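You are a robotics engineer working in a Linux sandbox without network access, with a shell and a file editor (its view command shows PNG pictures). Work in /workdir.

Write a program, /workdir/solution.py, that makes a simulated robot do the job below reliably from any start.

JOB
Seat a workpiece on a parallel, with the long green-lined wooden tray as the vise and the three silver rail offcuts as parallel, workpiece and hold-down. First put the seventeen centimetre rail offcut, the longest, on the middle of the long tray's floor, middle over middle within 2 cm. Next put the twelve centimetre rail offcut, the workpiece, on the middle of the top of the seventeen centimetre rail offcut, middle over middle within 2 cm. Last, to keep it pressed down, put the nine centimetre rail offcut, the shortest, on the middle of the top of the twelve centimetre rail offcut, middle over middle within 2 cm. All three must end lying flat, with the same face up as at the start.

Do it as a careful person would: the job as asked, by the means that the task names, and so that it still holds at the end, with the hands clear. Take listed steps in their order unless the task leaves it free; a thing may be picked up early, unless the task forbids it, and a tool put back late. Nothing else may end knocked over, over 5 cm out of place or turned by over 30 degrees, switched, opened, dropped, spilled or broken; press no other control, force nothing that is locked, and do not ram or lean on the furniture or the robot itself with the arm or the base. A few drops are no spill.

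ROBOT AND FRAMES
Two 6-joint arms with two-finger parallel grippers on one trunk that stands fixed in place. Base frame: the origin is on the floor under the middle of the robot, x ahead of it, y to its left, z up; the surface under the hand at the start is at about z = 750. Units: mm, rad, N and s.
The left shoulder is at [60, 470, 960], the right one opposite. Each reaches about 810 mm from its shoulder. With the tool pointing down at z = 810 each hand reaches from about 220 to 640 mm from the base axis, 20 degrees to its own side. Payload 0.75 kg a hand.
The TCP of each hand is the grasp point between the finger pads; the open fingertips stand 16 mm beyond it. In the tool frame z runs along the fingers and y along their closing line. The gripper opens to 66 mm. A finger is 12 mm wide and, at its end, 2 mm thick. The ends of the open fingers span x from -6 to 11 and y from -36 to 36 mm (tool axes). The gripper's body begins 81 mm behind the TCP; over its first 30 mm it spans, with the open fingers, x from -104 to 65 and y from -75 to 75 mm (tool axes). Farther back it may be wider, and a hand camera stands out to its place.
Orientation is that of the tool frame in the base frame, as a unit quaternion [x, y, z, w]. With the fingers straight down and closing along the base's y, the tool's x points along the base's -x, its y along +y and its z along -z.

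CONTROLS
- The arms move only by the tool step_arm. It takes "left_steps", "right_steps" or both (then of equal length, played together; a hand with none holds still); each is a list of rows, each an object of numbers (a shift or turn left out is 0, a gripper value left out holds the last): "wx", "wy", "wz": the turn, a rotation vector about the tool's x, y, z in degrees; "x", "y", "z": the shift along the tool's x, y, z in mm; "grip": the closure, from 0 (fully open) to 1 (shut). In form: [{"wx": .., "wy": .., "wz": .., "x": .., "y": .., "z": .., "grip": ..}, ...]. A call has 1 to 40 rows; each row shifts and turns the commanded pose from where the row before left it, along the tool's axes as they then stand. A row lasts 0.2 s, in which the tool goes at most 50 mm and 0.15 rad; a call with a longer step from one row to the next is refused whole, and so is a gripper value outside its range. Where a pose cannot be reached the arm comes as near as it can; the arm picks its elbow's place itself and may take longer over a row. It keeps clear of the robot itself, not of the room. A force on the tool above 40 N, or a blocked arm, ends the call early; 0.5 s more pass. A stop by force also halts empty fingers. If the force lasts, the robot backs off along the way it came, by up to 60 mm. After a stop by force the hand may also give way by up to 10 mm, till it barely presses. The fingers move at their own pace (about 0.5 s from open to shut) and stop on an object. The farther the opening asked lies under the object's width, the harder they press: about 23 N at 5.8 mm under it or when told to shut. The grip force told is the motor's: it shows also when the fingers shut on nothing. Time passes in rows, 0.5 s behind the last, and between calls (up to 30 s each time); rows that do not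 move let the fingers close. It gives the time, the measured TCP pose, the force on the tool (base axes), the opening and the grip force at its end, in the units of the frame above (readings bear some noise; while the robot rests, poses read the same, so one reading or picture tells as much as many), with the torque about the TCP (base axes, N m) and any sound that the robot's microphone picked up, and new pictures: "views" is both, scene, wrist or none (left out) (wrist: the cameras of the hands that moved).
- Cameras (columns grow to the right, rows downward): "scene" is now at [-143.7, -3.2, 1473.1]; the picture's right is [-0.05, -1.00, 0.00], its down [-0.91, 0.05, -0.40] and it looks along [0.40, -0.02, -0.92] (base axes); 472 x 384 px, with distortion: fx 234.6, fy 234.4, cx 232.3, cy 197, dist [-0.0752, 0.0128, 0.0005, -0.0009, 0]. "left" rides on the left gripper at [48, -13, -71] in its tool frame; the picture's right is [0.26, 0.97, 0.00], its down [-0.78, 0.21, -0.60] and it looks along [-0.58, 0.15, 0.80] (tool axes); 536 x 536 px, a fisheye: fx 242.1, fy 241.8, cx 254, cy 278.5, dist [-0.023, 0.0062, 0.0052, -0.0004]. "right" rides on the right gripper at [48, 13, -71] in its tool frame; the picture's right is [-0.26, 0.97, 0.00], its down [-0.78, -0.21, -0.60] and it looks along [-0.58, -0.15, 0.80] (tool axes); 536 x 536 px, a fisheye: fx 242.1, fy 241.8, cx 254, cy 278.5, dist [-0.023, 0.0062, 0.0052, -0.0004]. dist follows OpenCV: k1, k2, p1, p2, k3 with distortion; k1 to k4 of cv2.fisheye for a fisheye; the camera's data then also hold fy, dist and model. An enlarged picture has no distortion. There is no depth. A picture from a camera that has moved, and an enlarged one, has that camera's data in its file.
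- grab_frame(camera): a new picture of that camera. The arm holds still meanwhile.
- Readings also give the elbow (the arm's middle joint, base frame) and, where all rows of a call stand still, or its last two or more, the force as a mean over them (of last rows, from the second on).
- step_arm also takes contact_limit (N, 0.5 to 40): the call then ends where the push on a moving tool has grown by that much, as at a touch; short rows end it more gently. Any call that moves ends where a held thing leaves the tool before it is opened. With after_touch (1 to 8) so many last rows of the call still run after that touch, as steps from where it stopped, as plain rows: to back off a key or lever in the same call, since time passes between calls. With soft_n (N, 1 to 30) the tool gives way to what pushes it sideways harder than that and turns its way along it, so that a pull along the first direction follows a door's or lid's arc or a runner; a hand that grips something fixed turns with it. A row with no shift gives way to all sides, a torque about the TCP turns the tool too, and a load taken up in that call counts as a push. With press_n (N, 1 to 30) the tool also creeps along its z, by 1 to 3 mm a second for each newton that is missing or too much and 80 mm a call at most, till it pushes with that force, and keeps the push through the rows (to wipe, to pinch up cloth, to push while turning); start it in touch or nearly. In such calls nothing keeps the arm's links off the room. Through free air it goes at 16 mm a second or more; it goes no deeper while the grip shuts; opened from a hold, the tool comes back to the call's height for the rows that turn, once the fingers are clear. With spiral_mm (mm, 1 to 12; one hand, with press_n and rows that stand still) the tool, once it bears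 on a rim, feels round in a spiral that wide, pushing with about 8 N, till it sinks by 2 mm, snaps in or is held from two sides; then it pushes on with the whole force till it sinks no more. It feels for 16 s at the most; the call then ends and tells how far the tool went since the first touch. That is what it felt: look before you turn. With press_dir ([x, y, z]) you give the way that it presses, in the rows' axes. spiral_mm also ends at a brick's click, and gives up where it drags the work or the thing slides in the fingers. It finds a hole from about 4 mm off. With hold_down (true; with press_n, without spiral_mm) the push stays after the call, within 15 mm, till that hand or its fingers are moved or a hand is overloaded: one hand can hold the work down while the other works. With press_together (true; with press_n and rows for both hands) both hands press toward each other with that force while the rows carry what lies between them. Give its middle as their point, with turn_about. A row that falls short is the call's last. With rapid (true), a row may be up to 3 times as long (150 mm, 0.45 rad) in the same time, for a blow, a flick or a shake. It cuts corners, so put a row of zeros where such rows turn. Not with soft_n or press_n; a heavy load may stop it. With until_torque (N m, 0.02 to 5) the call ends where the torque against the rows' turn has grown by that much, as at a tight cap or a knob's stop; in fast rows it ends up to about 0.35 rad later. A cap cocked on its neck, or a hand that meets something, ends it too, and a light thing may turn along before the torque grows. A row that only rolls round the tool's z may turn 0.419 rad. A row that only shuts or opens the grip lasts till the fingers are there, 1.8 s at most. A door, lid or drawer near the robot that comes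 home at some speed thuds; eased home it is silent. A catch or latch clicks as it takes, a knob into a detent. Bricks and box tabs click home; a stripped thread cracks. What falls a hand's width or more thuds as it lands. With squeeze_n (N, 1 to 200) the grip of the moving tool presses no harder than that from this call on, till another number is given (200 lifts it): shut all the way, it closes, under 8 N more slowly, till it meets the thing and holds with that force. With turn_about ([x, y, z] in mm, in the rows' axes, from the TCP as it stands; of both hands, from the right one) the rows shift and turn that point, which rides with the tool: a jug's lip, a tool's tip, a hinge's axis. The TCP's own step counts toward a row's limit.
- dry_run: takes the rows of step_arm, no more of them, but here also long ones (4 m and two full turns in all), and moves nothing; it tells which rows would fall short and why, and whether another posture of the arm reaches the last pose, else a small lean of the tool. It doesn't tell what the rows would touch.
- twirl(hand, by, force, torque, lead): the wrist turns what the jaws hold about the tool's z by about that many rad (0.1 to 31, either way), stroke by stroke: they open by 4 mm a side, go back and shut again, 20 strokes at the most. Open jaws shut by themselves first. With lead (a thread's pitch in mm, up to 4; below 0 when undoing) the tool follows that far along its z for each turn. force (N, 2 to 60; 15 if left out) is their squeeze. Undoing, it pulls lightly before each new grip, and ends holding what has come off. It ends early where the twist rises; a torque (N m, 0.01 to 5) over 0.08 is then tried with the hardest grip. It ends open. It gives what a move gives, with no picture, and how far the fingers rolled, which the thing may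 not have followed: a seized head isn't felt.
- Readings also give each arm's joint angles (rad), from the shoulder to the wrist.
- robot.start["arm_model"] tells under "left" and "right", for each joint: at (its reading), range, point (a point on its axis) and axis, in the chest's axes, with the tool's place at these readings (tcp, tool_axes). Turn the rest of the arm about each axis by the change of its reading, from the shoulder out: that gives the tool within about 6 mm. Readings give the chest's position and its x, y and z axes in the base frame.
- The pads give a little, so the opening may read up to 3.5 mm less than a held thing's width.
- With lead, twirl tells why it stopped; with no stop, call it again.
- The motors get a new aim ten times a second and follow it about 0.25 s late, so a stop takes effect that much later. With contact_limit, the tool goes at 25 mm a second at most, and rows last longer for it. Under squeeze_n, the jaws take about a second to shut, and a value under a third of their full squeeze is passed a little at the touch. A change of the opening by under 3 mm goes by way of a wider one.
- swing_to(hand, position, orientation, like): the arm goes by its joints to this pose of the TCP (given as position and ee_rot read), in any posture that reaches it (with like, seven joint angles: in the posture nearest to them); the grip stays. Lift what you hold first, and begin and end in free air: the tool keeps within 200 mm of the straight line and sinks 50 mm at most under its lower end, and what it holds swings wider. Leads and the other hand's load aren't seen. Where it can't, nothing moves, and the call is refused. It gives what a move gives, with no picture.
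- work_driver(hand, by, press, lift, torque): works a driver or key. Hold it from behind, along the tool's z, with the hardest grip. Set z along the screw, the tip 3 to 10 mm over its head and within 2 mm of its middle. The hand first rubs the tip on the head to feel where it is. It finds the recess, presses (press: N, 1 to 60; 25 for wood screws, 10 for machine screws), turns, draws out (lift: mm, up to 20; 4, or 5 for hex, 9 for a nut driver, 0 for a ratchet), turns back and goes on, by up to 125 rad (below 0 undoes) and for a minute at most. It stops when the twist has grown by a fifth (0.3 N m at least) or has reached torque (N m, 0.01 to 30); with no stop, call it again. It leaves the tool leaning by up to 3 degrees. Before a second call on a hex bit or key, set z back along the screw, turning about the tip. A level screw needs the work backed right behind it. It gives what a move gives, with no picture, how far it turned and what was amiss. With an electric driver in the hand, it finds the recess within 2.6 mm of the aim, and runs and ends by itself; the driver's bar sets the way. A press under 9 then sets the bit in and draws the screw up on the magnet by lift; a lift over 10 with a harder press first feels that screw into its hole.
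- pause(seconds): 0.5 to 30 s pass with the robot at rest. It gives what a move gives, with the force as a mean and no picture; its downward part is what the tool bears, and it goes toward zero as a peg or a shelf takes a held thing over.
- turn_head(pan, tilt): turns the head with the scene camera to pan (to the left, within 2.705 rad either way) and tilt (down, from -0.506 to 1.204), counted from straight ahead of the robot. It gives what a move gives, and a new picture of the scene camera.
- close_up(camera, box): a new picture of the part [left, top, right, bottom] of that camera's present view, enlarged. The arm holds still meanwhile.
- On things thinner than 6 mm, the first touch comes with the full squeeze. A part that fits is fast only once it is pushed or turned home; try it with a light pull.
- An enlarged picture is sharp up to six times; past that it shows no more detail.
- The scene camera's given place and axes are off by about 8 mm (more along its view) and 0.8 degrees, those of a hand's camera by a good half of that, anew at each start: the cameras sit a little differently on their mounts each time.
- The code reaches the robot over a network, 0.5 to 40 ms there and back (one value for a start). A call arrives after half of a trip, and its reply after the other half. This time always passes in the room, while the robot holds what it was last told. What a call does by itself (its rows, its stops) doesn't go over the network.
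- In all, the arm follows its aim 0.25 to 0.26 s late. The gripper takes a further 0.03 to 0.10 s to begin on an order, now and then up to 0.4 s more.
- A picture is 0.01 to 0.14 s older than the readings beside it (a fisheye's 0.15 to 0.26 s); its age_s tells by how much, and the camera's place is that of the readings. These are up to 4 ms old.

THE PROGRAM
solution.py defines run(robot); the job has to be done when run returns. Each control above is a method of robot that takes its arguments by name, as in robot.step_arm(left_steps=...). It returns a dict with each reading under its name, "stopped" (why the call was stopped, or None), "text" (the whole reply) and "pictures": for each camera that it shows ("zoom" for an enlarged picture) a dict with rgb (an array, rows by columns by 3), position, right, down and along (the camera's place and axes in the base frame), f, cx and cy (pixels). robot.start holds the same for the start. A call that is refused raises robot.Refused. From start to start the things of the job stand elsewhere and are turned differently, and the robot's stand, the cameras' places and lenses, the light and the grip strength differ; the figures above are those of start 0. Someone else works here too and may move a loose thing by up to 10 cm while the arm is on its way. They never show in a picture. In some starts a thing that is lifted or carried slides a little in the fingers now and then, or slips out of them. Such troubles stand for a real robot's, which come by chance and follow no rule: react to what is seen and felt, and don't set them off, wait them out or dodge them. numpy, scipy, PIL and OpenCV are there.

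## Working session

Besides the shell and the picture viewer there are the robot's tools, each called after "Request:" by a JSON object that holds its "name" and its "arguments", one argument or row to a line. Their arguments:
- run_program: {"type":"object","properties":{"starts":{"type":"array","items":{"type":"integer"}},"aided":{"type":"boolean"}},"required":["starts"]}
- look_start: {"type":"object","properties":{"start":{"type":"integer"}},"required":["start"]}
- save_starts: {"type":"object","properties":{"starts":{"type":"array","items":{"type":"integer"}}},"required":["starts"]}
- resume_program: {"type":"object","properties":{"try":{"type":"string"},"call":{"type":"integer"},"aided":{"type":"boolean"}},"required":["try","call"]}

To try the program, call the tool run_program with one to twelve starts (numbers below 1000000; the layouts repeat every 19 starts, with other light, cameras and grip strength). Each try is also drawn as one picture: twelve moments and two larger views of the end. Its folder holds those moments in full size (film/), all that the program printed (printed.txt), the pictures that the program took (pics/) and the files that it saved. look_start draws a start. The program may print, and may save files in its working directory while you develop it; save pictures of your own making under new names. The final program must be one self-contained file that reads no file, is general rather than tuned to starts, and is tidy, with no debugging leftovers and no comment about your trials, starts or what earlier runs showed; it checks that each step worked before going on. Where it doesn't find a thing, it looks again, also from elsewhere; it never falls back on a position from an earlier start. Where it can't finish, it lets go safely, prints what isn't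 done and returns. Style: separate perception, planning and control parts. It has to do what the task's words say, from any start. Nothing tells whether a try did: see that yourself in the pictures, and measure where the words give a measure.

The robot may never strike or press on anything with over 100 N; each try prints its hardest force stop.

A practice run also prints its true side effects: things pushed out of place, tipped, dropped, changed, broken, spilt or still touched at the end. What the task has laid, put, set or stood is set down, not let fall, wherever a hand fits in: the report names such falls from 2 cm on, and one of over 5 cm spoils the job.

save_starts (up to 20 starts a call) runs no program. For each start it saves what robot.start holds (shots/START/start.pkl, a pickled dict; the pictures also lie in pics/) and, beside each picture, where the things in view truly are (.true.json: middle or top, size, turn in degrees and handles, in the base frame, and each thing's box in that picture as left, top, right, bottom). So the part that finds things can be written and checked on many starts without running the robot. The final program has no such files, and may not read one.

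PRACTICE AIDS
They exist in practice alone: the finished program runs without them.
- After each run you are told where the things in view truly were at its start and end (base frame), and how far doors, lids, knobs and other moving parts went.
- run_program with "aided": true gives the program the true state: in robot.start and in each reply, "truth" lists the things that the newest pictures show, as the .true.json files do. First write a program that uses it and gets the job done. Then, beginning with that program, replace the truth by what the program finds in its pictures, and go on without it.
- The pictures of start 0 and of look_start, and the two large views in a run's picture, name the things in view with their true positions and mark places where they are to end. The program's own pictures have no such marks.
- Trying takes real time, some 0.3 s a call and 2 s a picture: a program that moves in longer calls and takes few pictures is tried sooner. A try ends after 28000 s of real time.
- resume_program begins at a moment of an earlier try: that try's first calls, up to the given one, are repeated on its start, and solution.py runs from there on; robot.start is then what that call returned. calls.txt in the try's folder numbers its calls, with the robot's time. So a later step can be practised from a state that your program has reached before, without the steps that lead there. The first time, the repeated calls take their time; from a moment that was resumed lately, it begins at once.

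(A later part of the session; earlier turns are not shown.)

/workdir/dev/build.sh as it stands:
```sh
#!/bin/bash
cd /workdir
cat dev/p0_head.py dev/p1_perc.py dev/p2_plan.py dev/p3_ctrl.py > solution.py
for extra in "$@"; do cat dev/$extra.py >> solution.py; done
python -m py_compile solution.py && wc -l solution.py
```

```bash
cd /workdir && sed -n 1,330p dev/p3_ctrl.py
```

```text
# ------------------------------------------------------------------------------ control

APPROACH_WIDTH = 40.0               # the opening with which the fingers go down beside a rail
RELEASE_WIDTH = 54.0
SAFE_Z = 885.0                      # the empty hand travels at or above this height
STILL = [{}] * 3                    # rows in which the arm comes to rest
STEADY, SLOW = (20.0, 0.09), (8.0, 0.04)    # mm and rad in a row
PARK = (300.0, 400.0, 1030.0)       # for the left hand; out of the head camera's way
HEAD_TILES = ((410, 0), (410, -320), (410, 320))
LOOKOUTS = ((270, 0), (340, -270), (340, 270), (460, 0), (490, -270), (490, 270))
MOST_ROUNDS = 9


class Friction:
    """How far each joint's aim must lead it: an offset, and a drag in the way it moves."""
    SCATTER = np.array([2, 4, 8, 3, 5, 4]) / 1000       # of the lead, from move to move
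    LEAST_MOVE = np.array([2, 3, 2, 2, 2, 2]) / 1000

    def __init__(self, chain):
        self.chain = chain
        self.values = np.array([(0, 3), (-29, 21), (-6, 8), (0, 3), (0, 3), (0, 3)]) / 1000
        doubt = np.array([(3, 3), (10, 8), (8, 5), (5, 3), (5, 3), (5, 3)]) / 1000
        self.doubt = np.array([np.diag(row ** 2) for row in doubt])

    def _terms(self, joints, way):
        """What offset and drag are multiplied by; the shoulder bears more at a long reach."""
        load = np.hypot(*(self.chain.pose(joints)[:2, 3] - self.chain.shoulder[:2])) / 500
        terms = np.column_stack([np.ones(len(way)), way])
        terms[SHOULDER] *= load, 0.4 + 0.6 * load
        return terms

    def aims(self, joints, aim, path):
        """The aims that lead the joints along the path, and the way that each moved last."""
        reached, aim, way, aims = joints.copy(), aim.copy(), np.zeros(len(joints)), []
        for waypoint in path:
            moving = np.abs(waypoint - reached) > self.LEAST_MOVE
            way[moving] = np.sign(waypoint - reached)[moving]
            reached[moving] = waypoint[moving]
            lead = (self._terms(waypoint, way) * self.values).sum(axis=1)
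            aim[moving] = (waypoint + lead)[moving]
            aims.append(aim.copy())
        return aims, way

    def learn(self, before, joints, aim, way):
        """A Kalman step with the lead that is left after a free move."""
        travel = np.abs(joints - before)[[SHOULDER, ELBOW]].max()
        drift = np.diag((np.array([0.008, 0.002]) * (travel + 0.12)) ** 2)
        for joint in np.flatnonzero(way):
            doubt, terms = self.doubt[joint] + drift, self._terms(joints, way)[joint]
            gain = doubt @ terms / (terms @ doubt @ terms + self.SCATTER[joint] ** 2)
            self.values[joint] += gain * (aim[joint] - joints[joint] - terms @ self.values[joint])
            self.values[joint, 1] = max(self.values[joint, 1], 0)
            self.doubt[joint] = doubt - np.outer(gain, terms @ doubt)


class Arm:
    """One soft arm. Its poses are those of the fingers, corrected by what its camera saw."""

    def __init__(self, robot, side):
        self.robot, self.side = robot, side
        start = robot.start
        turn = Rotation.from_matrix(np.array(start["chest axes"]).T).as_rotvec()
        self.chain = Chain(start["arm_model"][side], make_pose(start["chest position"], turn))
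        self.friction = Friction(self.chain)
        self.mount, self.tilt, self.rise = np.eye(4), np.eye(4), 0.0
        self.fingers_seen = False
        self.parked = False
        self.held = None            # the pose of a gripped rail, in the hand's frame
        self.way_back = None        # the hand's poses over, and at, the place where it lay
        self._note(start)
        self.aim = self.joints

    def _note(self, reply):
        turn = Rotation.from_quat(reply[f"{self.side}_ee_rot"]).as_rotvec()
        self.reading = make_pose(reply[f"{self.side}_position"], turn)
        self.width = reply[f"{self.side}_width"]
        told = np.array(reply[f"{self.side}_joint angles"])[self.chain.live]
        solved = self.chain.solve(self.reading, told)
        self.joints = told if solved is None else solved

    @property
    def tool(self):
        pose = self.tilt @ self.reading
        pose[:3, 3] = self.reading[:3, 3] + (0, 0, self.rise)
        return pose

    @property
    def hand(self):
        return self.tool @ self.mount

    @property
    def rail(self):
        return self.hand @ self.held

    def posture(self, hand, seed=None, room=0.03):
        """The joint angles that put the hand there, or None."""
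        tool = hand @ inverse(self.mount)
        reading = self.tilt.T @ tool
        reading[:3, 3] = tool[:3, 3] - (0, 0, self.rise)
        joints = self.chain.solve(reading, self.chain.rest if seed is None else seed)
        return joints if self.chain.allows(joints, room) else None

    def _reach(self, hand, seed=None):
        joints = self.posture(hand, seed)
        if joints is None:
            raise Trouble(f"the {self.side} arm does not reach {np.round(hand[:3, 3])}")
        return joints

    def _straight(self, hands, pace):
        postures = [self.joints]
        for start, goal in zip([self.hand, *hands], hands):
            for waypoint in straight_path(start, goal, *pace):
                postures.append(self._reach(waypoint, postures[-1]))
        return postures[1:]

    def _swing(self, hand, step, turn_step):
        goal, way = self._reach(hand), np.linalg.norm(hand[:3, 3] - self.hand[:3, 3])
        count = 1 + int(max(way / step, np.abs(goal - self.joints).max() / turn_step))
        return list(np.linspace(self.joints, goal, count + 1)[1:])

    def _rows(self, aims, step, turn_step):
        poses = [self.chain.pose(self.aim)]
        for aim in aims:
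            poses += straight_path(poses[-1], self.chain.pose(aim), step, turn_step)
        rows = []
        for before, after in zip(poses, poses[1:]):
            change = inverse(before) @ after
            values = [*change[:3, 3], *np.degrees(turn_between(np.eye(4), change))]
            rows.append(dict(zip(("x", "y", "z", "wx", "wy", "wz"), map(float, values))))
        return rows

    def _play(self, rows, views="none"):
        for first in range(0, len(rows), 40):
            steps = {f"{self.side}_steps": rows[first:first + 40]}
            reply = self.robot.step_arm(views=views, **steps)
            self._note(reply)
            if reply["stopped"]:
                self.aim = self.joints
                raise Trouble(f"the {self.side} arm was stopped ({reply['stopped']})")
        return reply

    def _follow(self, path, free=True):
        """Leads the joints along a path. After a free move the friction is known better."""
        before, height = self.joints, self.reading[2, 3]
        aims, way = self.friction.aims(before, self.aim, path)
        rows, self.aim, self.parked = self._rows(aims, 48, 0.145), aims[-1], False
        self._play(rows + STILL)
        wanted = self.chain.pose(path[-1])[2, 3]
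        if free and wanted < min(height, self.reading[2, 3], SAFE_Z - 50) - 10:
            raise Trouble(f"something holds the {self.side} hand up")
        if free:
            self.friction.learn(before, self.joints, self.aim, way)

    def miss(self, hand):
        """How far the hand is from this pose; across the fingers counts most."""
        return np.linalg.norm(carry(inverse(hand), self.hand[:3, 3]) * (0.5, 1, 0.67))

    def move(self, hand, pace, tolerance, via=()):
        """Moves the hand straight to this pose and corrects what the soft joints leave."""
        for hands in ([*via, hand], [hand], [hand]):
            self._follow(self._straight(hands, pace))
            if self.miss(hand) < tolerance:
                return
        if self.miss(hand) > tolerance + 6:
            raise Trouble(f"the {self.side} hand does not get to {np.round(hand[:3, 3])}")

    def bring(self, rail, pace, tolerance, via=()):
        """Moves the gripped rail to this pose."""
        hand = inverse(self.held)
        self.move(rail @ hand, pace, tolerance, [pose @ hand for pose in via])

    def shift(self, hand, pace):
        """Moves the hand straight to about this pose, which may begin or end in touch."""
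        self._follow(self._straight([hand], pace), free=False)

    def withdraw(self, z, pace=STEADY):
        """Backs the hand off along its fingers to this height, or as far as the arm reaches."""
        for height in np.arange(z - self.hand[2, 3], 10, -10):
            goal = self.hand @ make_pose((0, 0, height / self.hand[2, 2]))
            if self.posture(goal, self.joints) is not None:
                self.shift(goal, pace)
                return

    def travel(self, hand):
        """Takes the empty hand up and over to a high pose, by its joints."""
        self.withdraw(SAFE_Z)
        self._follow(self._swing(hand, 35, 0.1))

    def park(self):
        """Takes the hand out of the way. An absolute move, so the aim is known exactly again."""
        if self.parked:
            return
        self.withdraw(SAFE_Z + 40)
        pose = make_pose(np.array(PARK) * (1, np.sign(self.chain.shoulder[1]), 1)) @ DOWN
        aim, like = self.chain.solve(pose, self.chain.rest), np.zeros(7)
        like[self.chain.live] = aim
        self._note(self.robot.swing_to(hand=self.side, position=pose[:3, 3].tolist(),
                                       orientation=[0, 1, 0, 0], like=like.tolist()))
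        self.aim, self.parked = aim, True
        self.jaws(APPROACH_WIDTH)

    def keeps_clear(self, route):
        """Whether the robot lets the hand take this route, and go a little nearer and lower."""
        path = self._swing(route[0], 400, 1.0)
        for hand in route[1:]:
            path.append(self.posture(make_pose((-3, 0, -4)) @ hand, path[-1]))
            if path[-1] is None:
                return False
        reply = self.robot.dry_run(**{f"{self.side}_steps": self._rows(path, 1000, 2)})
        return "fall short" not in reply["text"]

    def jaws(self, width):
        if abs(width - self.width) > 2:
            self._play([{"grip": 1 - width / JAW_MAX}, {}])

    def set_down(self, hand, width, depth=14):
        """Lowers the hand through this pose till the rail is borne, lets go and lifts off."""
        for height in np.arange(4, -depth - 1, -2.0):
            goal, before = raised(hand, height), self.hand[2, 3]
            self.shift(goal, (4, 0.02))
            sunk, left = before - self.hand[2, 3], self.hand[2, 3] - goal[2, 3]
            if sunk < 1 and left > (2.5 if height <= 0 else 6):
                break
        else:
            raise Trouble("nothing bears the rail where it should rest")
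        self.release(width)

    def release(self, width):
        self.jaws(width)
        self.held = None
        self.withdraw(self.hand[2, 3] + 30, SLOW)
        self.withdraw(self.hand[2, 3] + 40)

    def let_go(self):
        """Frees the hand. A rail that it still grips goes back to where it came from."""
        if self.held is None:
            return
        self._play(STILL)
        if self.width > SIDE - 6:
            lifted, grip = self.way_back
            self.shift(raised(self.hand, max(lifted[2, 3] - self.hand[2, 3], 0)), SLOW)
            self.move(lifted, STEADY, 3)
            self.move(raised(grip, 2 * HOVER_GAP), SLOW, 2)
            self.set_down(grip, APPROACH_WIDTH, grip[2, 3] - TABLE_Z)
        self.held = None

    def look(self):
        """A view from the hand's camera, with the fingers masked."""
        view = View(self._play([{}], views="wrist")["pictures"][self.side])
        view.pose = self.tool @ inverse(self.reading) @ view.pose
        if not self.fingers_seen and self.held is None:
            fingers = see_fingers(view, self.tool, self.width)
            if fingers is not None:
                self.mount, self.fingers_seen = inverse(self.tool) @ fingers, True
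        hide_fingers(view, self.hand, self.width)
        return view

    def true_up(self, view, tray):
        """Corrects the hand and its view so that the tray, as seen, stands level at its height."""
        to_tool = inverse(self.tool)
        self.tilt = make_pose(turn=turn_between(tray, levelled(tray))) @ self.tilt
        self.rise += FLOOR_Z - (self.tool @ to_tool @ tray)[2, 3]
        view.pose = self.tool @ to_tool @ view.pose
        return levelled(self.tool @ to_tool @ tray)


class Job:
    """What is known of the bench, and the steps that build the stack."""

    def __init__(self, robot):
        self.robot = robot
        self.arms = [Arm(robot, "left"), Arm(robot, "right")]
        self.tray = None
        self.tray_seen_by = None    # each arm sees it a few mm elsewhere
        self.level = 0              # how many rails are seated
        self.seats = [make_pose((0, 0, HALF))]      # by level, in the tray's frame
        self.stack_in_doubt = False
        self.loose = {}             # the other rails' poses, by length
        self.balked = None          # the arm that found no way to move the rail that is due

    @property
    def done(self):
        return self.level == len(LENGTHS)

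    @property
    def length(self):
        """The length of the rail that is due."""
        return LENGTHS[self.level]

    def tops(self):
        """The heights at which the top of the rail that is due may lie."""
        return [TABLE_Z + SIDE + 2] + [FLOOR_Z + SIDE * (n + 2) for n in range(self.level)]

    def park(self):
        for arm in self.arms:
            arm.park()

    def nearest(self, point):
        """The arms, the one whose shoulder is nearer to this point first."""
        return sorted(self.arms, key=lambda arm: np.linalg.norm(arm.chain.shoulder[:2] - point))

    # -- finding things

    def hand_view(self, arm, point, height=180):
        for other in self.arms:
            if other is not arm:
                other.park()
        arm.travel(vantage(arm, point, height))
        return arm.look()

    def head_views(self):
        """Enlarged views around each of HEAD_TILES."""
        self.park()
        whole = View(self.robot.turn_head(pan=0.0, tilt=0.95)["pictures"]["scene"])
        for x, y in HEAD_TILES:
            corners = whole.project(grid((x - 240, x + 240), (y - 240, y + 240), [TABLE_Z]))
            corners = np.clip(corners, 0, whole.light.shape[::-1])
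            box = [int(value) for value in (*corners.min(axis=0), *corners.max(axis=0))]
            yield View(self.robot.close_up(camera="scene", box=box)["pictures"]["zoom"])

    def survey(self):
        """Finds the tray and the loose rails with the head, and what is missing with the hands."""
        self.tray, self.tray_seen_by, self.loose = None, None, {}
        for point, view in zip(HEAD_TILES, self.head_views()):
            self.scan(view, point, 260, self.tops()[:1])
        for point in LOOKOUTS:
            if self.tray is None or self.length not in self.loose:
                self.scan(self.hand_view(self.nearest(point)[0], point, 240), point, 200, self.tops())
```

```bash
cd /workdir && sed -n 330,800p dev/p3_ctrl.py; cat dev/harness.py
```

```text
                self.scan(self.hand_view(self.nearest(point)[0], point, 240), point, 200, self.tops())
        if self.tray is None:
            raise Trouble("the tray is nowhere to be seen")
        if self.length not in self.loose:
            self.stack_in_doubt = True
            raise Trouble(f"the {self.length} mm rail is nowhere to be seen")

    def free_spots(self):
        """The places next to the tray where the head sees room for the rail that is due."""
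        views = list(self.head_views())
        trays = (find_tray(view, self.tray[:2, 3], 200, (10, 0.3 * DEG)) for view in views)
        tray = next((aligned(tray, self.tray) for tray in trays if tray is not None), None)
        if tray is None:
            self.tray = None
            raise Trouble("the tray is not where it was")
        return [self.tray @ spot for spot in spots_around_tray() if any(
            is_bare(view, raised(tray @ spot, -HALF), self.length / 2 + 12, SPOT_GAP - 12)
            for view in views)]

    def scan(self, view, middle, reach, tops):
        if self.tray is None:
            self.tray = find_tray(view, middle, reach, (10, (4 if view.fisheye else 0.3) * DEG))
        missing = [length for length in LENGTHS[self.level:] if length not in self.loose]
        for length, pose in find_rails(view, middle, reach, tops, missing).items():
            self.loose[length] = at_height(pose, TABLE_Z + HALF)

    def see_tray(self, arm, view, close=False):
        """Finds the tray in a hand's view, and corrects the hand by it."""
        slack = (3, 0.7 * DEG) if close else (8, 3 * DEG)
        tray = fit_tray(view, self.tray, slack, (10, 6, 3, 2), needs_end=not close)
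        if tray is None and not close:
            tray = find_tray(view, self.tray[:2, 3], 240, slack)
        if tray is None:
            self.tray = None
            raise Trouble("the tray is not where it was")
        self.tray, self.tray_seen_by = aligned(arm.true_up(view, tray), self.tray), arm

    def see_held(self, arm):
        """Measures how the rail sits in the fingers. Gives the view, with the rail masked."""
        view = arm.look()
        rail = track_rail(view, arm.rail, self.length, HELD)
        if rail is None:
            raise Trouble("the rail does not sit in the fingers as it should")
        arm.held = inverse(arm.hand) @ rail
        hide_rail(view, rail, self.length)
        return view

    def see_loose(self, arm):
        """Takes a close look at the rail that is due, from one height or another."""
        point = self.loose.pop(self.length)[:2, 3]
        for height in (180, 240):
            view = self.hand_view(arm, point, height)
            found = find_rails(view, point, 170, self.tops(), [self.length])
            if found:
                self.loose[self.length] = resting(found[self.length])
                return
        raise Trouble("the rail is not where it was")

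    def follow_rail(self, plan):
        """Looks again at the rail under the hand."""
        view, point = plan.arm.look(), plan.start[:2, 3]
        rail = track_rail(view, plan.start, self.length, LYING)
        if rail is None:
            rail = find_rails(view, point, 120, self.tops(), [self.length]).get(self.length)
        if rail is None or distance(rail, plan.start) > 25:
            raise Trouble("the rail is no longer under the hand")
        plan.start = aligned(resting(rail), plan.start)

    def check_seat(self, view, level):
        """Whether the view shows the rail of this level seated; it then tops the stack."""
        seat = self.tray @ self.seats[level]
        rail = track_rail(view, seat, LENGTHS[level], STACKED)
        if rail is None or not is_seated(rail, seat):
            return False
        above = at_height(inverse(self.tray) @ rail, self.seats[level][2, 3] + SIDE)
        self.seats[level + 1:level + 2] = [above]
        self.level, self.stack_in_doubt = level + 1, False
        return True

    def review_stack(self):
        """Looks how much of the stack stands."""
        arm = self.nearest(self.tray[:2, 3])[0]
        view = self.hand_view(arm, self.tray[:2, 3])
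        self.see_tray(arm, view)
        self.stack_in_doubt = False
        levels = range(min(len(self.seats), len(LENGTHS)))
        if any(self.check_seat(view, level) for level in reversed(levels)):
            return
        due = find_rails(view, self.tray[:2, 3], 170, self.tops()[1:], [self.length])
        if due and due[self.length][2, 3] > FLOOR_Z + SIDE:
            self.loose[self.length] = resting(due[self.length])
        else:
            self.level = 0

    # -- the steps

    def advance(self):
        """One round of work: on the rail that is due, or on what a setback left unclear."""
        for arm in self.arms:
            arm.let_go()
        if self.tray is None:
            self.survey()
        if self.stack_in_doubt:
            self.review_stack()
            return
        if self.length not in self.loose:
            self.survey()
        plan = self.choose_plan()
        spot = inverse(self.tray) @ plan.goal
        if plan.lean:
            self.pull(plan)
        elif plan.to_seat:
            self.lift(plan)
            self.put_on_stack(plan)
        else:
            self.lift(plan)
            self.put_aside(plan, spot)

    def choose_plan(self):
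        """Plans the way of the rail that is due: to its seat, or to a spot for the other arm."""
        def ends():
            start = self.loose[self.length]
            low = max(TABLE_Z + HALF - start[2, 3], 0)
            return raised(start, low), self.tray @ self.seats[self.level]

        start, seat = ends()
        arms = [arm for arm in self.nearest(start[:2, 3]) if arm is not self.balked]
        arm = next((plan.arm for plan in transfers(arms, start, seat, seat)), arms[0])
        if self.tray_seen_by is not arm:
            self.see_tray(arm, self.hand_view(arm, self.tray[:2, 3]))
        self.see_loose(arm)
        start, seat = ends()
        plan = first_workable(transfers([arm], start, seat, seat), self.is_clear)
        if plan is None:
            plans = relays(arm, self.arms, start, self.free_spots(), seat)
            plan = first_workable(plans, self.is_clear)
        self.balked = None if plan else arm
        if plan is None:
            raise Trouble(f"the {arm.side} arm has no way to move the rail")
        return plan

    @staticmethod
    def is_clear(plan):
        return plan.strain() < np.inf and plan.arm.keeps_clear(plan.route())

    def grip(self, plan):
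        """Steers the fingers around the middle of the rail that is due, and shuts them."""
        arm = plan.arm
        del self.loose[self.length]
        arm.travel(plan.hand(plan.start, APPROACH))
        for back, tolerance in ((55, 8.0), (28, 1.4 if plan.lean else 2.0)):
            for _ in range(4):
                arm.move(plan.hand(plan.start, back), STEADY, 0.75 * tolerance)
                self.follow_rail(plan)
                if arm.miss(plan.hand(plan.start, back)) < tolerance:
                    break
        arm.move(plan.hand(plan.start), SLOW, 2.0)
        self.follow_rail(plan)
        if arm.miss(plan.hand(plan.start)) > 4.5:
            raise Trouble("the fingers are not around the rail's middle")
        arm.jaws(0)
        if not SIDE - 4 < arm.width < SIDE * (1 + abs(plan.lean)) + 4:
            width = arm.width
            arm.release(APPROACH_WIDTH)
            raise Trouble(f"the fingers shut to {width:.0f} mm, which is not the rail")

    def pull(self, plan):
        """Draws the rail along the table, to where the hand can stand upright over it."""
        arm, way = plan.arm, plan.goal[:3, 3] - plan.start[:3, 3]
        self.grip(plan)
        try:
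            arm.move(make_pose(way + (0, 0, 2)) @ arm.hand, SLOW, 2.0)
        finally:
            arm.release(APPROACH_WIDTH)
        self.loose[self.length] = plan.goal

    def lift(self, plan):
        arm = plan.arm
        self.grip(plan)
        arm.held = inverse(arm.hand) @ plan.start
        arm.way_back = plan.aloft(plan.start) @ inverse(arm.held), arm.hand
        self.stack_in_doubt = True
        arm.shift(raised(arm.hand, 20), SLOW)
        arm.bring(plan.aloft(plan.start), STEADY, 5)
        self.see_held(arm)

    def carry_over(self, plan, place):
        """Carries the rail over this place in the tray's frame, wherever the tray now stands."""
        arm, (_, *via, last) = plan.arm, plan.way()
        arm.bring(last, STEADY, 6, via)
        self.see_tray(arm, self.see_held(arm))
        arm.bring(plan.aloft(aligned(self.tray @ place, plan.goal)), STEADY, 4)

    def put_on_stack(self, plan):
        arm, seat = plan.arm, self.seats[self.level]

        def goal():
            return aligned(self.tray @ seat, plan.goal)

        self.carry_over(plan, seat)
        for _ in range(5):
            arm.bring(raised(goal(), HOVER_GAP), SLOW, 1.5)
            view = self.see_held(arm)
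            self.see_tray(arm, view, close=True)
            if misalignment(arm.rail, goal()) < 2:
                break
        if misalignment(arm.rail, goal()) > 4:
            raise Trouble("the rail does not come to rest over its seat")
        if self.level and is_missing(view, raised(goal(), -SIDE), LENGTHS[self.level - 1]):
            raise Trouble("the rail below has left its seat")
        arm.set_down(goal() @ inverse(arm.held), RELEASE_WIDTH)
        view = arm.look()
        self.see_tray(arm, view)
        if not self.check_seat(view, self.level):
            raise Trouble(f"the {self.length} mm rail is not on its seat")

    def put_aside(self, plan, spot):
        self.carry_over(plan, spot)
        arm, goal = plan.arm, aligned(self.tray @ spot, plan.goal)
        arm.bring(raised(goal, HOVER_GAP), SLOW, 2)
        arm.set_down(goal @ inverse(arm.held), APPROACH_WIDTH)
        self.loose[self.length], self.stack_in_doubt = goal, False

    def leave(self):
        for arm in self.arms:
            arm.let_go()
        self.park()


def run(robot):
    job = Job(robot)

    def attempt(step):
        try:
            step()
        except (Trouble, robot.Refused) as trouble:
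            print(f"Setback: {trouble}.")
            return False
        return True

    for _ in range(MOST_ROUNDS):
        if not job.done:
            attempt(job.advance)
    if not any(attempt(job.leave) for _ in range(3)):
        print("Not done: the hands could not be taken clear.")
    for length in LENGTHS[job.level:]:
        print(f"Not done: the {length} mm rail is not seated.")
    if job.done:
        print("Done: the three rails are stacked in the middle of the tray.")


# ---- dev harness (not part of the final program)
import pickle, time, traceback, sys
np.set_printoptions(precision=1, suppress=True, linewidth=200)
_LOG = []; _T = {}; _TXT = open("trace.txt", "w")
def _p(*a): print(*a, file=_TXT, flush=True)
class _Spy:
    def __init__(self, robot):
        self._r = robot; self.start = robot.start; self.Refused = robot.Refused; self.n = 0; self.t = 0
    def __getattr__(self, name):
        def call(**k):
            r = getattr(self._r, name)(**k); self.n += 1; self.t = r.get("t", self.t)
            for t in r.get("truth", []):
                if "centre" in t: _T[t["name"].split()[0]] = t
            for sd in ("left", "right"):
                if sd + "_wrist_force" in r: _S[sd] = float(np.linalg.norm(r[sd + "_wrist_force"]))
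            if r.get("stopped"): _p("   STOPPED", name, r["stopped"])
            if name == "dry_run": _p("   dry", r["text"][:110].replace("\n", " "))
            return r
        return call
_NM = {170: "seventeen", 120: "twelve", 90: "nine"}
def _f(P): return "None" if P is None else f"{P[:3,3]} h{np.degrees(heading_of(P)):.1f} p{np.degrees(np.arcsin(P[2,0])):.1f}"
def _tr(n):
    t = _T.get(n); return f"true {t['centre']} {t.get('yaw')}" + (f" TILT{t['tilt']}" if t.get("tilt") else "") if t else ""
def _wrap(owner, name, after):
    f = owner[name] if isinstance(owner, dict) else getattr(owner, name)
    def g(*a, **k):
        r = f(*a, **k); after(r, *a, **k); return r
    if isinstance(owner, dict): owner[name] = g
    else: setattr(owner, name, g)
_G = globals(); _S = {}
_vi = View.__init__
def _vinit(self, picture):
    _vi(self, picture); self.picture = picture; self.no = len(_LOG); _LOG.append(dict(picture=picture, uses=[]))
View.__init__ = _vinit
def _use(view, kind, **k): _LOG[view.no]["uses"].append(dict(kind=kind, pose=view.pose.copy(), clear=np.packbits(view.clear > 0), truth=dict(_T), **k))
_wrap(_G, "fit_edges", lambda r, *a, **k: _S.__setitem__("fit", r))
def _sup():
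    f = _S["fit"]; return " ".join(f"{k[0:2]}{f.support[k]:.2f}/{f.shown[k]:.1f}" for k in ("side", "slot", "front", "back"))
def _a_track(r, view, guess, length, play):
    _use(view, "track", guess=guess, length=length, held=play is HELD, result=r, fit=_S["fit"].pose)
    _p(f"  #{view.no} track{'H' if play is HELD else 'L' if play is LYING else 'S'} {length}", _f(r), "d", None if r is None else (inverse(guess) @ r)[:3, 3], _sup(), _tr(_NM[length]))
_wrap(_G, "track_rail", _a_track)
def _a_find(r, view, middle, reach, tops, lengths):
    _use(view, "find", middle=middle, reach=reach, tops=tops, lengths=lengths, result=r)
    _p(f"  #{view.no} find", lengths, "; ".join(f"{l} {_f(p)} {_tr(_NM[l])}" for l, p in r.items()))
_wrap(_G, "find_rails", _a_find)
def _a_tray(r, view, guess, *a, **k):
    _use(view, "tray", guess=guess, result=r)
    _S["ts"] = " ".join(f"{n[0:2]}{_S['fit'].support[n]:.2f}/{_S['fit'].shown[n]:.2f}" for n in ("side", "end"))
    if r is None or not view.fisheye: _p(f"  #{view.no} tray", _f(r), _S["ts"], _tr("capture"))
_wrap(_G, "fit_tray", _a_tray)
_wrap(Arm, "true_up", lambda r, arm, view, tray: _p(f"  #{view.no} tray", _f(r), "tilt", np.degrees(turn_between(np.eye(4), arm.tilt))[:2], f"rise {arm.rise:.1f}", _S["ts"], _tr("capture")))
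def _a_miss(r, view, rail, length):
    _use(view, "track", guess=rail, length=length, held=False, result=None if r else rail, fit=_S["fit"].pose, stub=True)
    _p(f"  #{view.no} stub {length} missing {r}", "d", (inverse(rail) @ _S["fit"].pose)[:3, 3], _sup(), f"len {_S['fit'].shown['side'] * length:.0f}")
_wrap(_G, "is_missing", _a_miss)
_wrap(_G, "see_fingers", lambda r, view, tool, w: _p(f"  #{view.no} fingers", None if r is None else (inverse(tool) @ r)[:3, 3]))
def _a_follow(r, arm, path, free=True):
    _p(f"   c{arm.robot.n} t{arm.robot.t:.0f} {arm.side[0]} at", arm.hand[:3, 3], "err", arm.reading[:3, 3] - arm.chain.pose(path[-1])[:3, 3], "dq", np.round((arm.joints - path[-1]) * 1000).astype(int), "fr", np.round(arm.friction.values[1:3].ravel() * 1000).astype(int), f"w{arm.width} el{arm.joints[2]:.2f} F{_S[arm.side]:.0f}", "" if free else "feel")
_wrap(Arm, "_follow", _a_follow)
_FR = []
_ff = Arm._follow
def _follow2(arm, path, free=True):
    b, a0 = arm.joints.copy(), arm.aim.copy(); _, way = arm.friction.aims(b, arm.aim, path); _ff(arm, path, free)
    _FR.append(dict(side=arm.side, before=b, aim0=a0, path=np.array(path), way=way, aim=arm.aim.copy(), q=arm.joints.copy(), free=free, held=arm.held is not None, n=arm.robot.n))
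Arm._follow = _follow2
_wrap(Arm, "jaws", lambda r, arm, w: _p(f"   c{arm.robot.n} {arm.side[0]} jaws {w} -> {arm.width} at", arm.hand[:3, 3]))
_wrap(Job, "see_held", lambda r, job, arm: _p("     held", _f(arm.held @ DOWN)))
def _a_plan(r, job):
    p = r[0] if isinstance(r, tuple) else r
    s = f"PLAN {job.length} {p.arm.side} pitch {np.degrees(p.pitch):.0f} lean {np.degrees(p.lean):.0f} {_f(p.start)} -> {_f(p.goal)}"
    _p(s); _S.setdefault("plans", []).append(f"{job.length}{p.arm.side[0]}{np.degrees(p.pitch):.0f}" + (f"L{np.degrees(p.lean):.0f}" if p.lean else "" if p.to_seat else "relay"))
_wrap(Job, "choose_plan", _a_plan)
_print = print
def print(*a, **k):
    if "file" not in k: _print("PRINT", *a, file=_TXT, flush=True)
    _print(*a, **k)
_run = run
def run(robot):
    spy = _Spy(robot); t0 = time.time()
    try: _run(spy)
    except Exception: _print(traceback.format_exc()[-1500:]); _p(traceback.format_exc())
    _print(" ".join(_S.get("plans", [])), f"calls {spy.n} pics {len(_LOG)} t {spy.t:.0f} real {time.time()-t0:.0f}")
    pickle.dump(_LOG, open("log.pkl", "wb")); pickle.dump(_FR, open("fr.pkl", "wb"))
```

```bash
cd /workdir && dev/build.sh harness
```

```text
1399 solution.py
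```

Request:
{"name": "run_program", "arguments": {
  "starts": [0,16,2,18,9],
  "aided": true
}}

```text
start 0: the program ran to its end; ended at 198 s after 125 calls; force stops 0; side effects: none; picture: runs/012_start0/film.png
truly, at the start (base frame, mm): seventeen centimetre rail offcut middle [246.0, 83.0, 763.0], turned 0.0 degrees; capture tray top [373.0, -53.0, 755.0], turned 3.0 degrees; twelve centimetre rail offcut middle [285.0, -267.0, 763.0], turned -90.0 degrees; nine centimetre rail offcut middle [333.0, 343.0, 763.0], turned -90.0 degrees; capture tray middle [373.0, -53.0, 758.0], turned 3.0 degrees; eraser middle [515.0, -135.0, 756.0], turned -15.0 degrees; clock minutes button middle [521.0, -209.0, 771.0], slid to -0.0 (shut 0.0, open 3.0); clock start button middle [521.0, -248.0, 771.0], slid to -0.0 (shut 0.0, open 3.0); score card middle [560.0, -40.0, 750.0], turned -86.0 degrees; clock rocker middle [569.0, -270.0, 813.0], turned to -6.0 degrees (shut -6.0, open 6.0); clock reset button middle [521.0, -287.0, 771.0], slid to -0.0 (shut 0.0, open 3.0); chess clock middle [563.0, -270.0, 779.0], turned -90.0 degrees; clock power switch middle [521.0, -335.0, 772.0], slid to 14.0 (shut 0.0, open 14.0); pencil middle [635.0, -40.0, 754.0], turned -96.0 degrees; battery lid middle [610.0, -270.0, 778.0], turned to -0.0 degrees (shut 0.0, open 88.0); sponge middle [550.0, 265.0, 766.0]
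truly, at the end (base frame, mm): seventeen centimetre rail offcut middle [372.0, -52.0, 768.0], turned 3.0 degrees; capture tray top [373.0, -53.0, 755.0], turned 3.0 degrees; twelve centimetre rail offcut middle [375.0, -50.0, 793.0], turned 3.0 degrees; nine centimetre rail offcut middle [374.0, -50.0, 818.0], turned 3.0 degrees; weighing tray middle [430.0, 420.0, 758.0], turned -90.0 degrees; clock reset button middle [521.0, -287.0, 771.0], slid to -0.0 (shut 0.0, open 3.0); clock rocker middle [569.0, -270.0, 813.0], turned to -6.0 degrees (shut -6.0, open 6.0); kitchen scale tare button middle [564.0, 365.0, 769.0], slid to -0.0 (shut 0.0, open 2.0); clock start button middle [521.0, -248.0, 771.0], slid to -0.0 (shut 0.0, open 3.0); sponge middle [550.0, 265.0, 766.0]; chess clock middle [563.0, -270.0, 779.0], turned -90.0 degrees; black king middle [608.0, -563.0, 834.0], turned -96.0 degrees; battery lid middle [610.0, -270.0, 778.0], turned to -0.0 degrees (shut 0.0, open 88.0); eraser middle [515.0, -135.0, 756.0], turned -15.0 degrees; kitchen scale middle [650.0, 420.0, 759.0], turned -90.0 degrees; black pawn middle [663.0, -512.0, 813.0], turned -90.0 degrees
truly, parts that move: clock minutes button slides from 0 (shut) to 3 (open) mm: -0 at the start, -0 to -0 on the way, -0 at the end; clock start button slides from 0 (shut) to 3 (open) mm: -0 at the start, -0 to -0 on the way, -0 at the end; clock rocker turns from -6 (shut) to 6 (open) degrees: -6 at the start, -6 to -6 on the way, -6 at the end; clock reset button slides from 0 (shut) to 3 (open) mm: -0 at the start, -0 to -0 on the way, -0 at the end; clock power switch slides from 0 (shut) to 14 (open) mm: 14 at the start, 14 to 14 on the way, 14 at the end; battery lid turns from 0 (shut)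 to 88 (open) degrees: -0 at the start, -0 to -0 on the way, -0 at the end; battery lid catch slides from 0 (shut) to 9 (open) mm: 0 at the start, 0 to 0 on the way, 0 at the end; kitchen scale tare button slides from 0 (shut) to 2 (open) mm: -0 at the start, -0 to -0 on the way, -0 at the end
Setback: the rail is no longer under the hand.
Done: the three rails are stacked in the middle of the tray.
170r5 120r0 120r0 90l15 calls 125 pics 39 t 198 real 333

start 16: the program ran to its end; ended at 379 s after 364 calls; force stops 0; side effects: none; picture: runs/012_start16/film.png
truly, at the start (base frame, mm): seventeen centimetre rail offcut middle [206.0, -70.0, 763.0], turned 0.0 degrees; capture tray top [330.0, -50.0, 755.0], turned 0.0 degrees; twelve centimetre rail offcut middle [283.0, -377.0, 763.0], turned -90.0 degrees; nine centimetre rail offcut middle [382.0, 171.0, 763.0], turned -90.0 degrees; clock rocker middle [519.0, -320.0, 813.0], turned to -6.0 degrees (shut -6.0, open 6.0); clock reset button middle [471.0, -337.0, 771.0], slid to -0.0 (shut 0.0, open 3.0); clock start button middle [471.0, -298.0, 771.0], slid to -0.0 (shut 0.0, open 3.0); clock power switch middle [471.0, -385.0, 772.0], slid to 14.0 (shut 0.0, open 14.0); clock minutes button middle [471.0, -259.0, 771.0], slid to -0.0 (shut 0.0, open 3.0); chess clock middle [513.0, -320.0, 779.0], turned -90.0 degrees; battery lid middle [560.0, -320.0, 778.0], turned to -0.0 degrees (shut 0.0, open 88.0); battery lid catch middle [566.0, -358.0, 781.0], slid to 0.0 (shut 0.0, open 9.0); capture tray middle [330.0, -50.0, 758.0], turned 0.0 degrees; eraser middle [465.0, -185.0, 756.0], turned -15.0 degrees; score card middle [510.0, -90.0, 750.0], turned -86.0 degrees;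 black pawn middle [613.0, -562.0, 813.0], turned -90.0 degrees
truly, at the end (base frame, mm): seventeen centimetre rail offcut middle [363.0, -51.0, 768.0], turned -2.0 degrees; capture tray top [362.0, -50.0, 755.0], turned -1.0 degrees; twelve centimetre rail offcut middle [284.0, -378.0, 763.0], turned -90.0 degrees; nine centimetre rail offcut middle [382.0, 171.0, 763.0], turned -90.0 degrees; weighing tray middle [380.0, 370.0, 758.0], turned -90.0 degrees; clock rocker middle [519.0, -320.0, 813.0], turned to -6.0 degrees (shut -6.0, open 6.0); chess clock middle [513.0, -320.0, 779.0], turned -90.0 degrees; kitchen scale tare button middle [514.0, 315.0, 769.0], slid to -0.0 (shut 0.0, open 2.0); battery lid middle [560.0, -320.0, 778.0], turned to -0.0 degrees (shut 0.0, open 88.0); sponge middle [500.0, 215.0, 766.0]; eraser middle [465.0, -185.0, 756.0], turned -15.0 degrees; black king middle [558.0, -613.0, 834.0], turned -96.0 degrees; kitchen scale middle [600.0, 370.0, 759.0], turned -90.0 degrees; black pawn middle [613.0, -562.0, 813.0], turned -90.0 degrees; capture tray middle [362.0, -50.0, 758.0], turned -1.0 degrees
truly, parts that move: clock rocker turns from -6 (shut) to 6 (open) degrees: -6 at the start, -6 to -6 on the way, -6 at the end; clock reset button slides from 0 (shut) to 3 (open) mm: -0 at the start, -0 to -0 on the way, -0 at the end; clock start button slides from 0 (shut) to 3 (open) mm: -0 at the start, -0 to -0 on the way, -0 at the end; clock power switch slides from 0 (shut) to 14 (open) mm: 14 at the start, 14 to 14 on the way, 14 at the end; clock minutes button slides from 0 (shut) to 3 (open) mm: -0 at the start, -0 to -0 on the way, -0 at the end; battery lid turns from 0 (shut) to 88 (open) degrees: -0 at the start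, -0 to -0 on the way, -0 at the end; battery lid catch slides from 0 (shut) to 9 (open) mm: 0 at the start, 0 to 0 on the way, 0 at the end; kitchen scale tare button slides from 0 (shut) to 2 (open) mm: -0 at the start, -0 to -0 on the way, -0 at the end
Setback: the fingers are not around the rail's middle.
Setback: the fingers are not around the rail's middle.
Setback: the rail is no longer under the hand.
Setback: the fingers are not around the rail's middle.
Setback: the rail does not sit in the fingers as it should.
Not done: the 120 mm rail is not seated.
Not done: the 90 mm rail is not seated.
170r0L-30 170r0L-30 170r0L25 170r0L-30 170r0L30 170r0L10 170r0 120r10 calls 364 pics 80 t 379 real 622

start 2: the program ran to its end; ended at 289 s after 178 calls; force stops 0; side effects: none; picture: runs/012_start2/film.png
truly, at the start (base frame, mm): seventeen centimetre rail offcut middle [323.0, -74.0, 763.0], turned 0.0 degrees; capture tray top [491.0, -25.0, 755.0], turned -2.0 degrees; twelve centimetre rail offcut middle [404.0, -244.0, 763.0], turned -90.0 degrees; nine centimetre rail offcut middle [432.0, 181.0, 763.0], turned -90.0 degrees; clock rocker middle [619.0, -320.0, 813.0], turned to -6.0 degrees (shut -6.0, open 6.0); clock start button middle [571.0, -298.0, 771.0], slid to -0.0 (shut 0.0, open 3.0); clock reset button middle [571.0, -337.0, 771.0], slid to -0.0 (shut 0.0, open 3.0); clock minutes button middle [571.0, -259.0, 771.0], slid to -0.0 (shut 0.0, open 3.0); clock power switch middle [571.0, -385.0, 772.0], slid to 14.0 (shut 0.0, open 14.0); chess clock middle [613.0, -320.0, 779.0], turned -90.0 degrees; eraser middle [565.0, -185.0, 756.0], turned -15.0 degrees; battery lid middle [660.0, -320.0, 778.0], turned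 to -0.0 degrees (shut 0.0, open 88.0); battery lid catch middle [666.0, -358.0, 781.0], slid to 0.0 (shut 0.0, open 9.0); capture tray middle [491.0, -25.0, 758.0], turned -2.0 degrees; score card middle [610.0, -90.0, 750.0], turned -86.0 degrees; sponge middle [600.0, 215.0, 766.0]
truly, at the end (base frame, mm): seventeen centimetre rail offcut middle [491.0, -29.0, 768.0], turned -2.0 degrees; capture tray top [491.0, -25.0, 755.0], turned -2.0 degrees; twelve centimetre rail offcut middle [492.0, -31.0, 793.0], turned 178.0 degrees; nine centimetre rail offcut middle [488.0, -35.0, 818.0], turned 178.0 degrees; weighing tray middle [480.0, 370.0, 758.0], turned -90.0 degrees; clock rocker middle [619.0, -320.0, 813.0], turned to -6.0 degrees (shut -6.0, open 6.0); chess clock middle [613.0, -320.0, 779.0], turned -90.0 degrees; kitchen scale tare button middle [614.0, 315.0, 769.0], slid to -0.0 (shut 0.0, open 2.0); eraser middle [565.0, -185.0, 756.0], turned -15.0 degrees; sponge middle [600.0, 215.0, 766.0]
truly, parts that move: clock rocker turns from -6 (shut) to 6 (open) degrees: -6 at the start, -6 to -6 on the way, -6 at the end; clock start button slides from 0 (shut) to 3 (open) mm: -0 at the start, -0 to -0 on the way, -0 at the end; clock reset button slides from 0 (shut) to 3 (open) mm: -0 at the start, -0 to -0 on the way, -0 at the end; clock minutes button slides from 0 (shut) to 3 (open) mm: -0 at the start, -0 to -0 on the way, -0 at the end; clock power switch slides from 0 (shut) to 14 (open) mm: 14 at the start, 14 to 14 on the way, 14 at the end; battery lid turns from 0 (shut) to 88 (open) degrees: -0 at the start, -0 to -0 on the way, -0 at the end; battery lid catch slides from 0 (shut) to 9 (open) mm: 0 at the start, 0 to 0 on the way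, 0 at the end; kitchen scale tare button slides from 0 (shut) to 2 (open) mm: -0 at the start, -0 to -0 on the way, -0 at the end
Setback: the rail does not sit in the fingers as it should.
Done: the three rails are stacked in the middle of the tray.
170r20 120r20 120r20 90l0relay 90r25 calls 178 pics 52 t 289 real 452

start 18: the program ran to its end; ended at 277 s after 176 calls; force stops 0; side effects: none; picture: runs/012_start18/film.png
truly, at the start (base frame, mm): seventeen centimetre rail offcut middle [405.0, -33.0, 763.0], turned 0.0 degrees; capture tray top [530.0, 50.0, 755.0], turned 0.0 degrees; twelve centimetre rail offcut middle [531.0, -223.0, 763.0], turned -90.0 degrees; nine centimetre rail offcut middle [405.0, 319.0, 763.0], turned -90.0 degrees; capture tray middle [530.0, 50.0, 758.0], turned 0.0 degrees; clock minutes button middle [671.0, -159.0, 771.0], slid to -0.0 (shut 0.0, open 3.0); eraser middle [665.0, -85.0, 756.0], turned -15.0 degrees; clock rocker middle [719.0, -220.0, 813.0], turned to -6.0 degrees (shut -6.0, open 6.0); chess clock middle [713.0, -220.0, 779.0], turned -90.0 degrees; sponge middle [700.0, 315.0, 766.0]; weighing tray middle [580.0, 470.0, 758.0], turned -90.0 degrees; score card middle [710.0, 10.0, 750.0], turned -86.0 degrees
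truly, at the end (base frame, mm): seventeen centimetre rail offcut middle [530.0, 59.0, 768.0], turned 0.0 degrees; capture tray top [530.0, 50.0, 755.0], turned 0.0 degrees; twelve centimetre rail offcut middle [532.0, 55.0, 793.0], turned 0.0 degrees; nine centimetre rail offcut middle [532.0, 58.0, 818.0], turned 0.0 degrees; weighing tray middle [580.0, 470.0, 758.0], turned -90.0 degrees
truly, parts that move: clock minutes button slides from 0 (shut) to 3 (open) mm: -0 at the start, -0 to -0 on the way, -0 at the end; clock rocker turns from -6 (shut) to 6 (open) degrees: -6 at the start, -6 to -6 on the way, -6 at the end; clock start button slides from 0 (shut) to 3 (open) mm: -0 at the start, -0 to -0 on the way, -0 at the end; clock reset button slides from 0 (shut) to 3 (open) mm: -0 at the start, -0 to -0 on the way, -0 at the end; clock power switch slides from 0 (shut) to 14 (open) mm: 14 at the start, 14 to 14 on the way, 14 at the end; ink pad lid turns from 0 (shut) to 130 (open) degrees: -0 at the start, -0 to -0 on the way, -0 at the end; kitchen scale tare button slides from 0 (shut) to 2 (open) mm: -0 at the start, -0 to -0 on the way, -0 at the end
Setback: the right arm has no way to move the rail.
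Setback: the rail is no longer under the hand.
Done: the three rails are stacked in the middle of the tray.
170l25 120r0relay 120l25 120l25 90l25 calls 176 pics 58 t 277 real 456

start 9: the program ran to its end; ended at 254 s after 158 calls; force stops 0; side effects: none; picture: runs/012_start9/film.png
truly, at the start (base frame, mm): seventeen centimetre rail offcut middle [229.0, -77.0, 763.0], turned 0.0 degrees; capture tray top [444.0, -42.0, 755.0], turned -1.0 degrees; twelve centimetre rail offcut middle [426.0, -291.0, 763.0], turned -90.0 degrees; nine centimetre rail offcut middle [321.0, 144.0, 763.0], turned -90.0 degrees; capture tray middle [444.0, -42.0, 758.0], turned -1.0 degrees; eraser middle [515.0, -235.0, 756.0], turned -15.0 degrees; clock minutes button middle [521.0, -309.0, 771.0], slid to -0.0 (shut 0.0, open 3.0); clock start button middle [521.0, -348.0, 771.0], slid to -0.0 (shut 0.0, open 3.0); clock rocker middle [569.0, -370.0, 813.0], turned to -6.0 degrees (shut -6.0, open 6.0); score card middle [560.0, -140.0, 750.0], turned -86.0 degrees; sponge middle [550.0, 165.0, 766.0]; chess clock middle [563.0, -370.0, 779.0], turned -90.0 degrees; clock power switch middle [521.0, -435.0, 772.0], slid to 14.0 (shut 0.0, open 14.0); battery lid middle [610.0, -370.0, 778.0], turned to -0.0 degrees (shut 0.0, open 88.0); pencil middle [635.0, -140.0, 754.0], turned -96.0 degrees; weighing tray middle [430.0, 320.0, 758.0], turned -90.0 degrees
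truly, at the end (base frame, mm): seventeen centimetre rail offcut middle [445.0, -37.0, 768.0], turned 0.0 degrees; capture tray top [444.0, -42.0, 755.0], turned -1.0 degrees; twelve centimetre rail offcut middle [446.0, -37.0, 793.0], turned -1.0 degrees; nine centimetre rail offcut middle [446.0, -37.0, 818.0], turned 0.0 degrees; weighing tray middle [430.0, 320.0, 758.0], turned -90.0 degrees; clock reset button middle [521.0, -387.0, 771.0], slid to -0.0 (shut 0.0, open 3.0); clock start button middle [521.0, -348.0, 771.0], slid to -0.0 (shut 0.0, open 3.0); clock rocker middle [569.0, -370.0, 813.0], turned to -6.0 degrees (shut -6.0, open 6.0); chess clock middle [563.0, -370.0, 779.0], turned -90.0 degrees; eraser middle [515.0, -235.0, 756.0], turned -15.0 degrees; kitchen scale tare button middle [564.0, 265.0, 769.0], slid to -0.0 (shut 0.0, open 2.0); battery lid middle [610.0, -370.0, 778.0], turned to -0.0 degrees (shut 0.0, open 88.0); sponge middle [550.0, 165.0, 766.0]; kitchen scale middle [650.0, 320.0, 759.0], turned -90.0 degrees
truly, parts that move: clock minutes button slides from 0 (shut) to 3 (open) mm: -0 at the start, -0 to -0 on the way, -0 at the end; clock start button slides from 0 (shut) to 3 (open) mm: -0 at the start, -0 to -0 on the way, -0 at the end; clock rocker turns from -6 (shut) to 6 (open) degrees: -6 at the start, -6 to -6 on the way, -6 at the end; clock power switch slides from 0 (shut) to 14 (open) mm: 14 at the start, 14 to 14 on the way, 14 at the end; battery lid turns from 0 (shut) to 88 (open) degrees: -0 at the start, -0 to -0 on the way, -0 at the end; kitchen scale tare button slides from 0 (shut) to 2 (open) mm: -0 at the start, -0 to -0 on the way, -0 at the end; clock reset button slides from 0 (shut) to 3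 (open) mm: -0 at the start, -0 to -0 on the way, -0 at the end; battery lid catch slides from 0 (shut) to 9 (open) mm: 0 at the start, 0 to 0 on the way, 0 at the end
Setback: the left arm was stopped (stopped in row 6 (left hand): the held thing left the tool; the commanded pose is now the measured one).
Done: the three rails are stacked in the middle of the tray.
170r5L10 170r5 120r5 90l25 90l25 calls 158 pics 47 t 254 real 418
```

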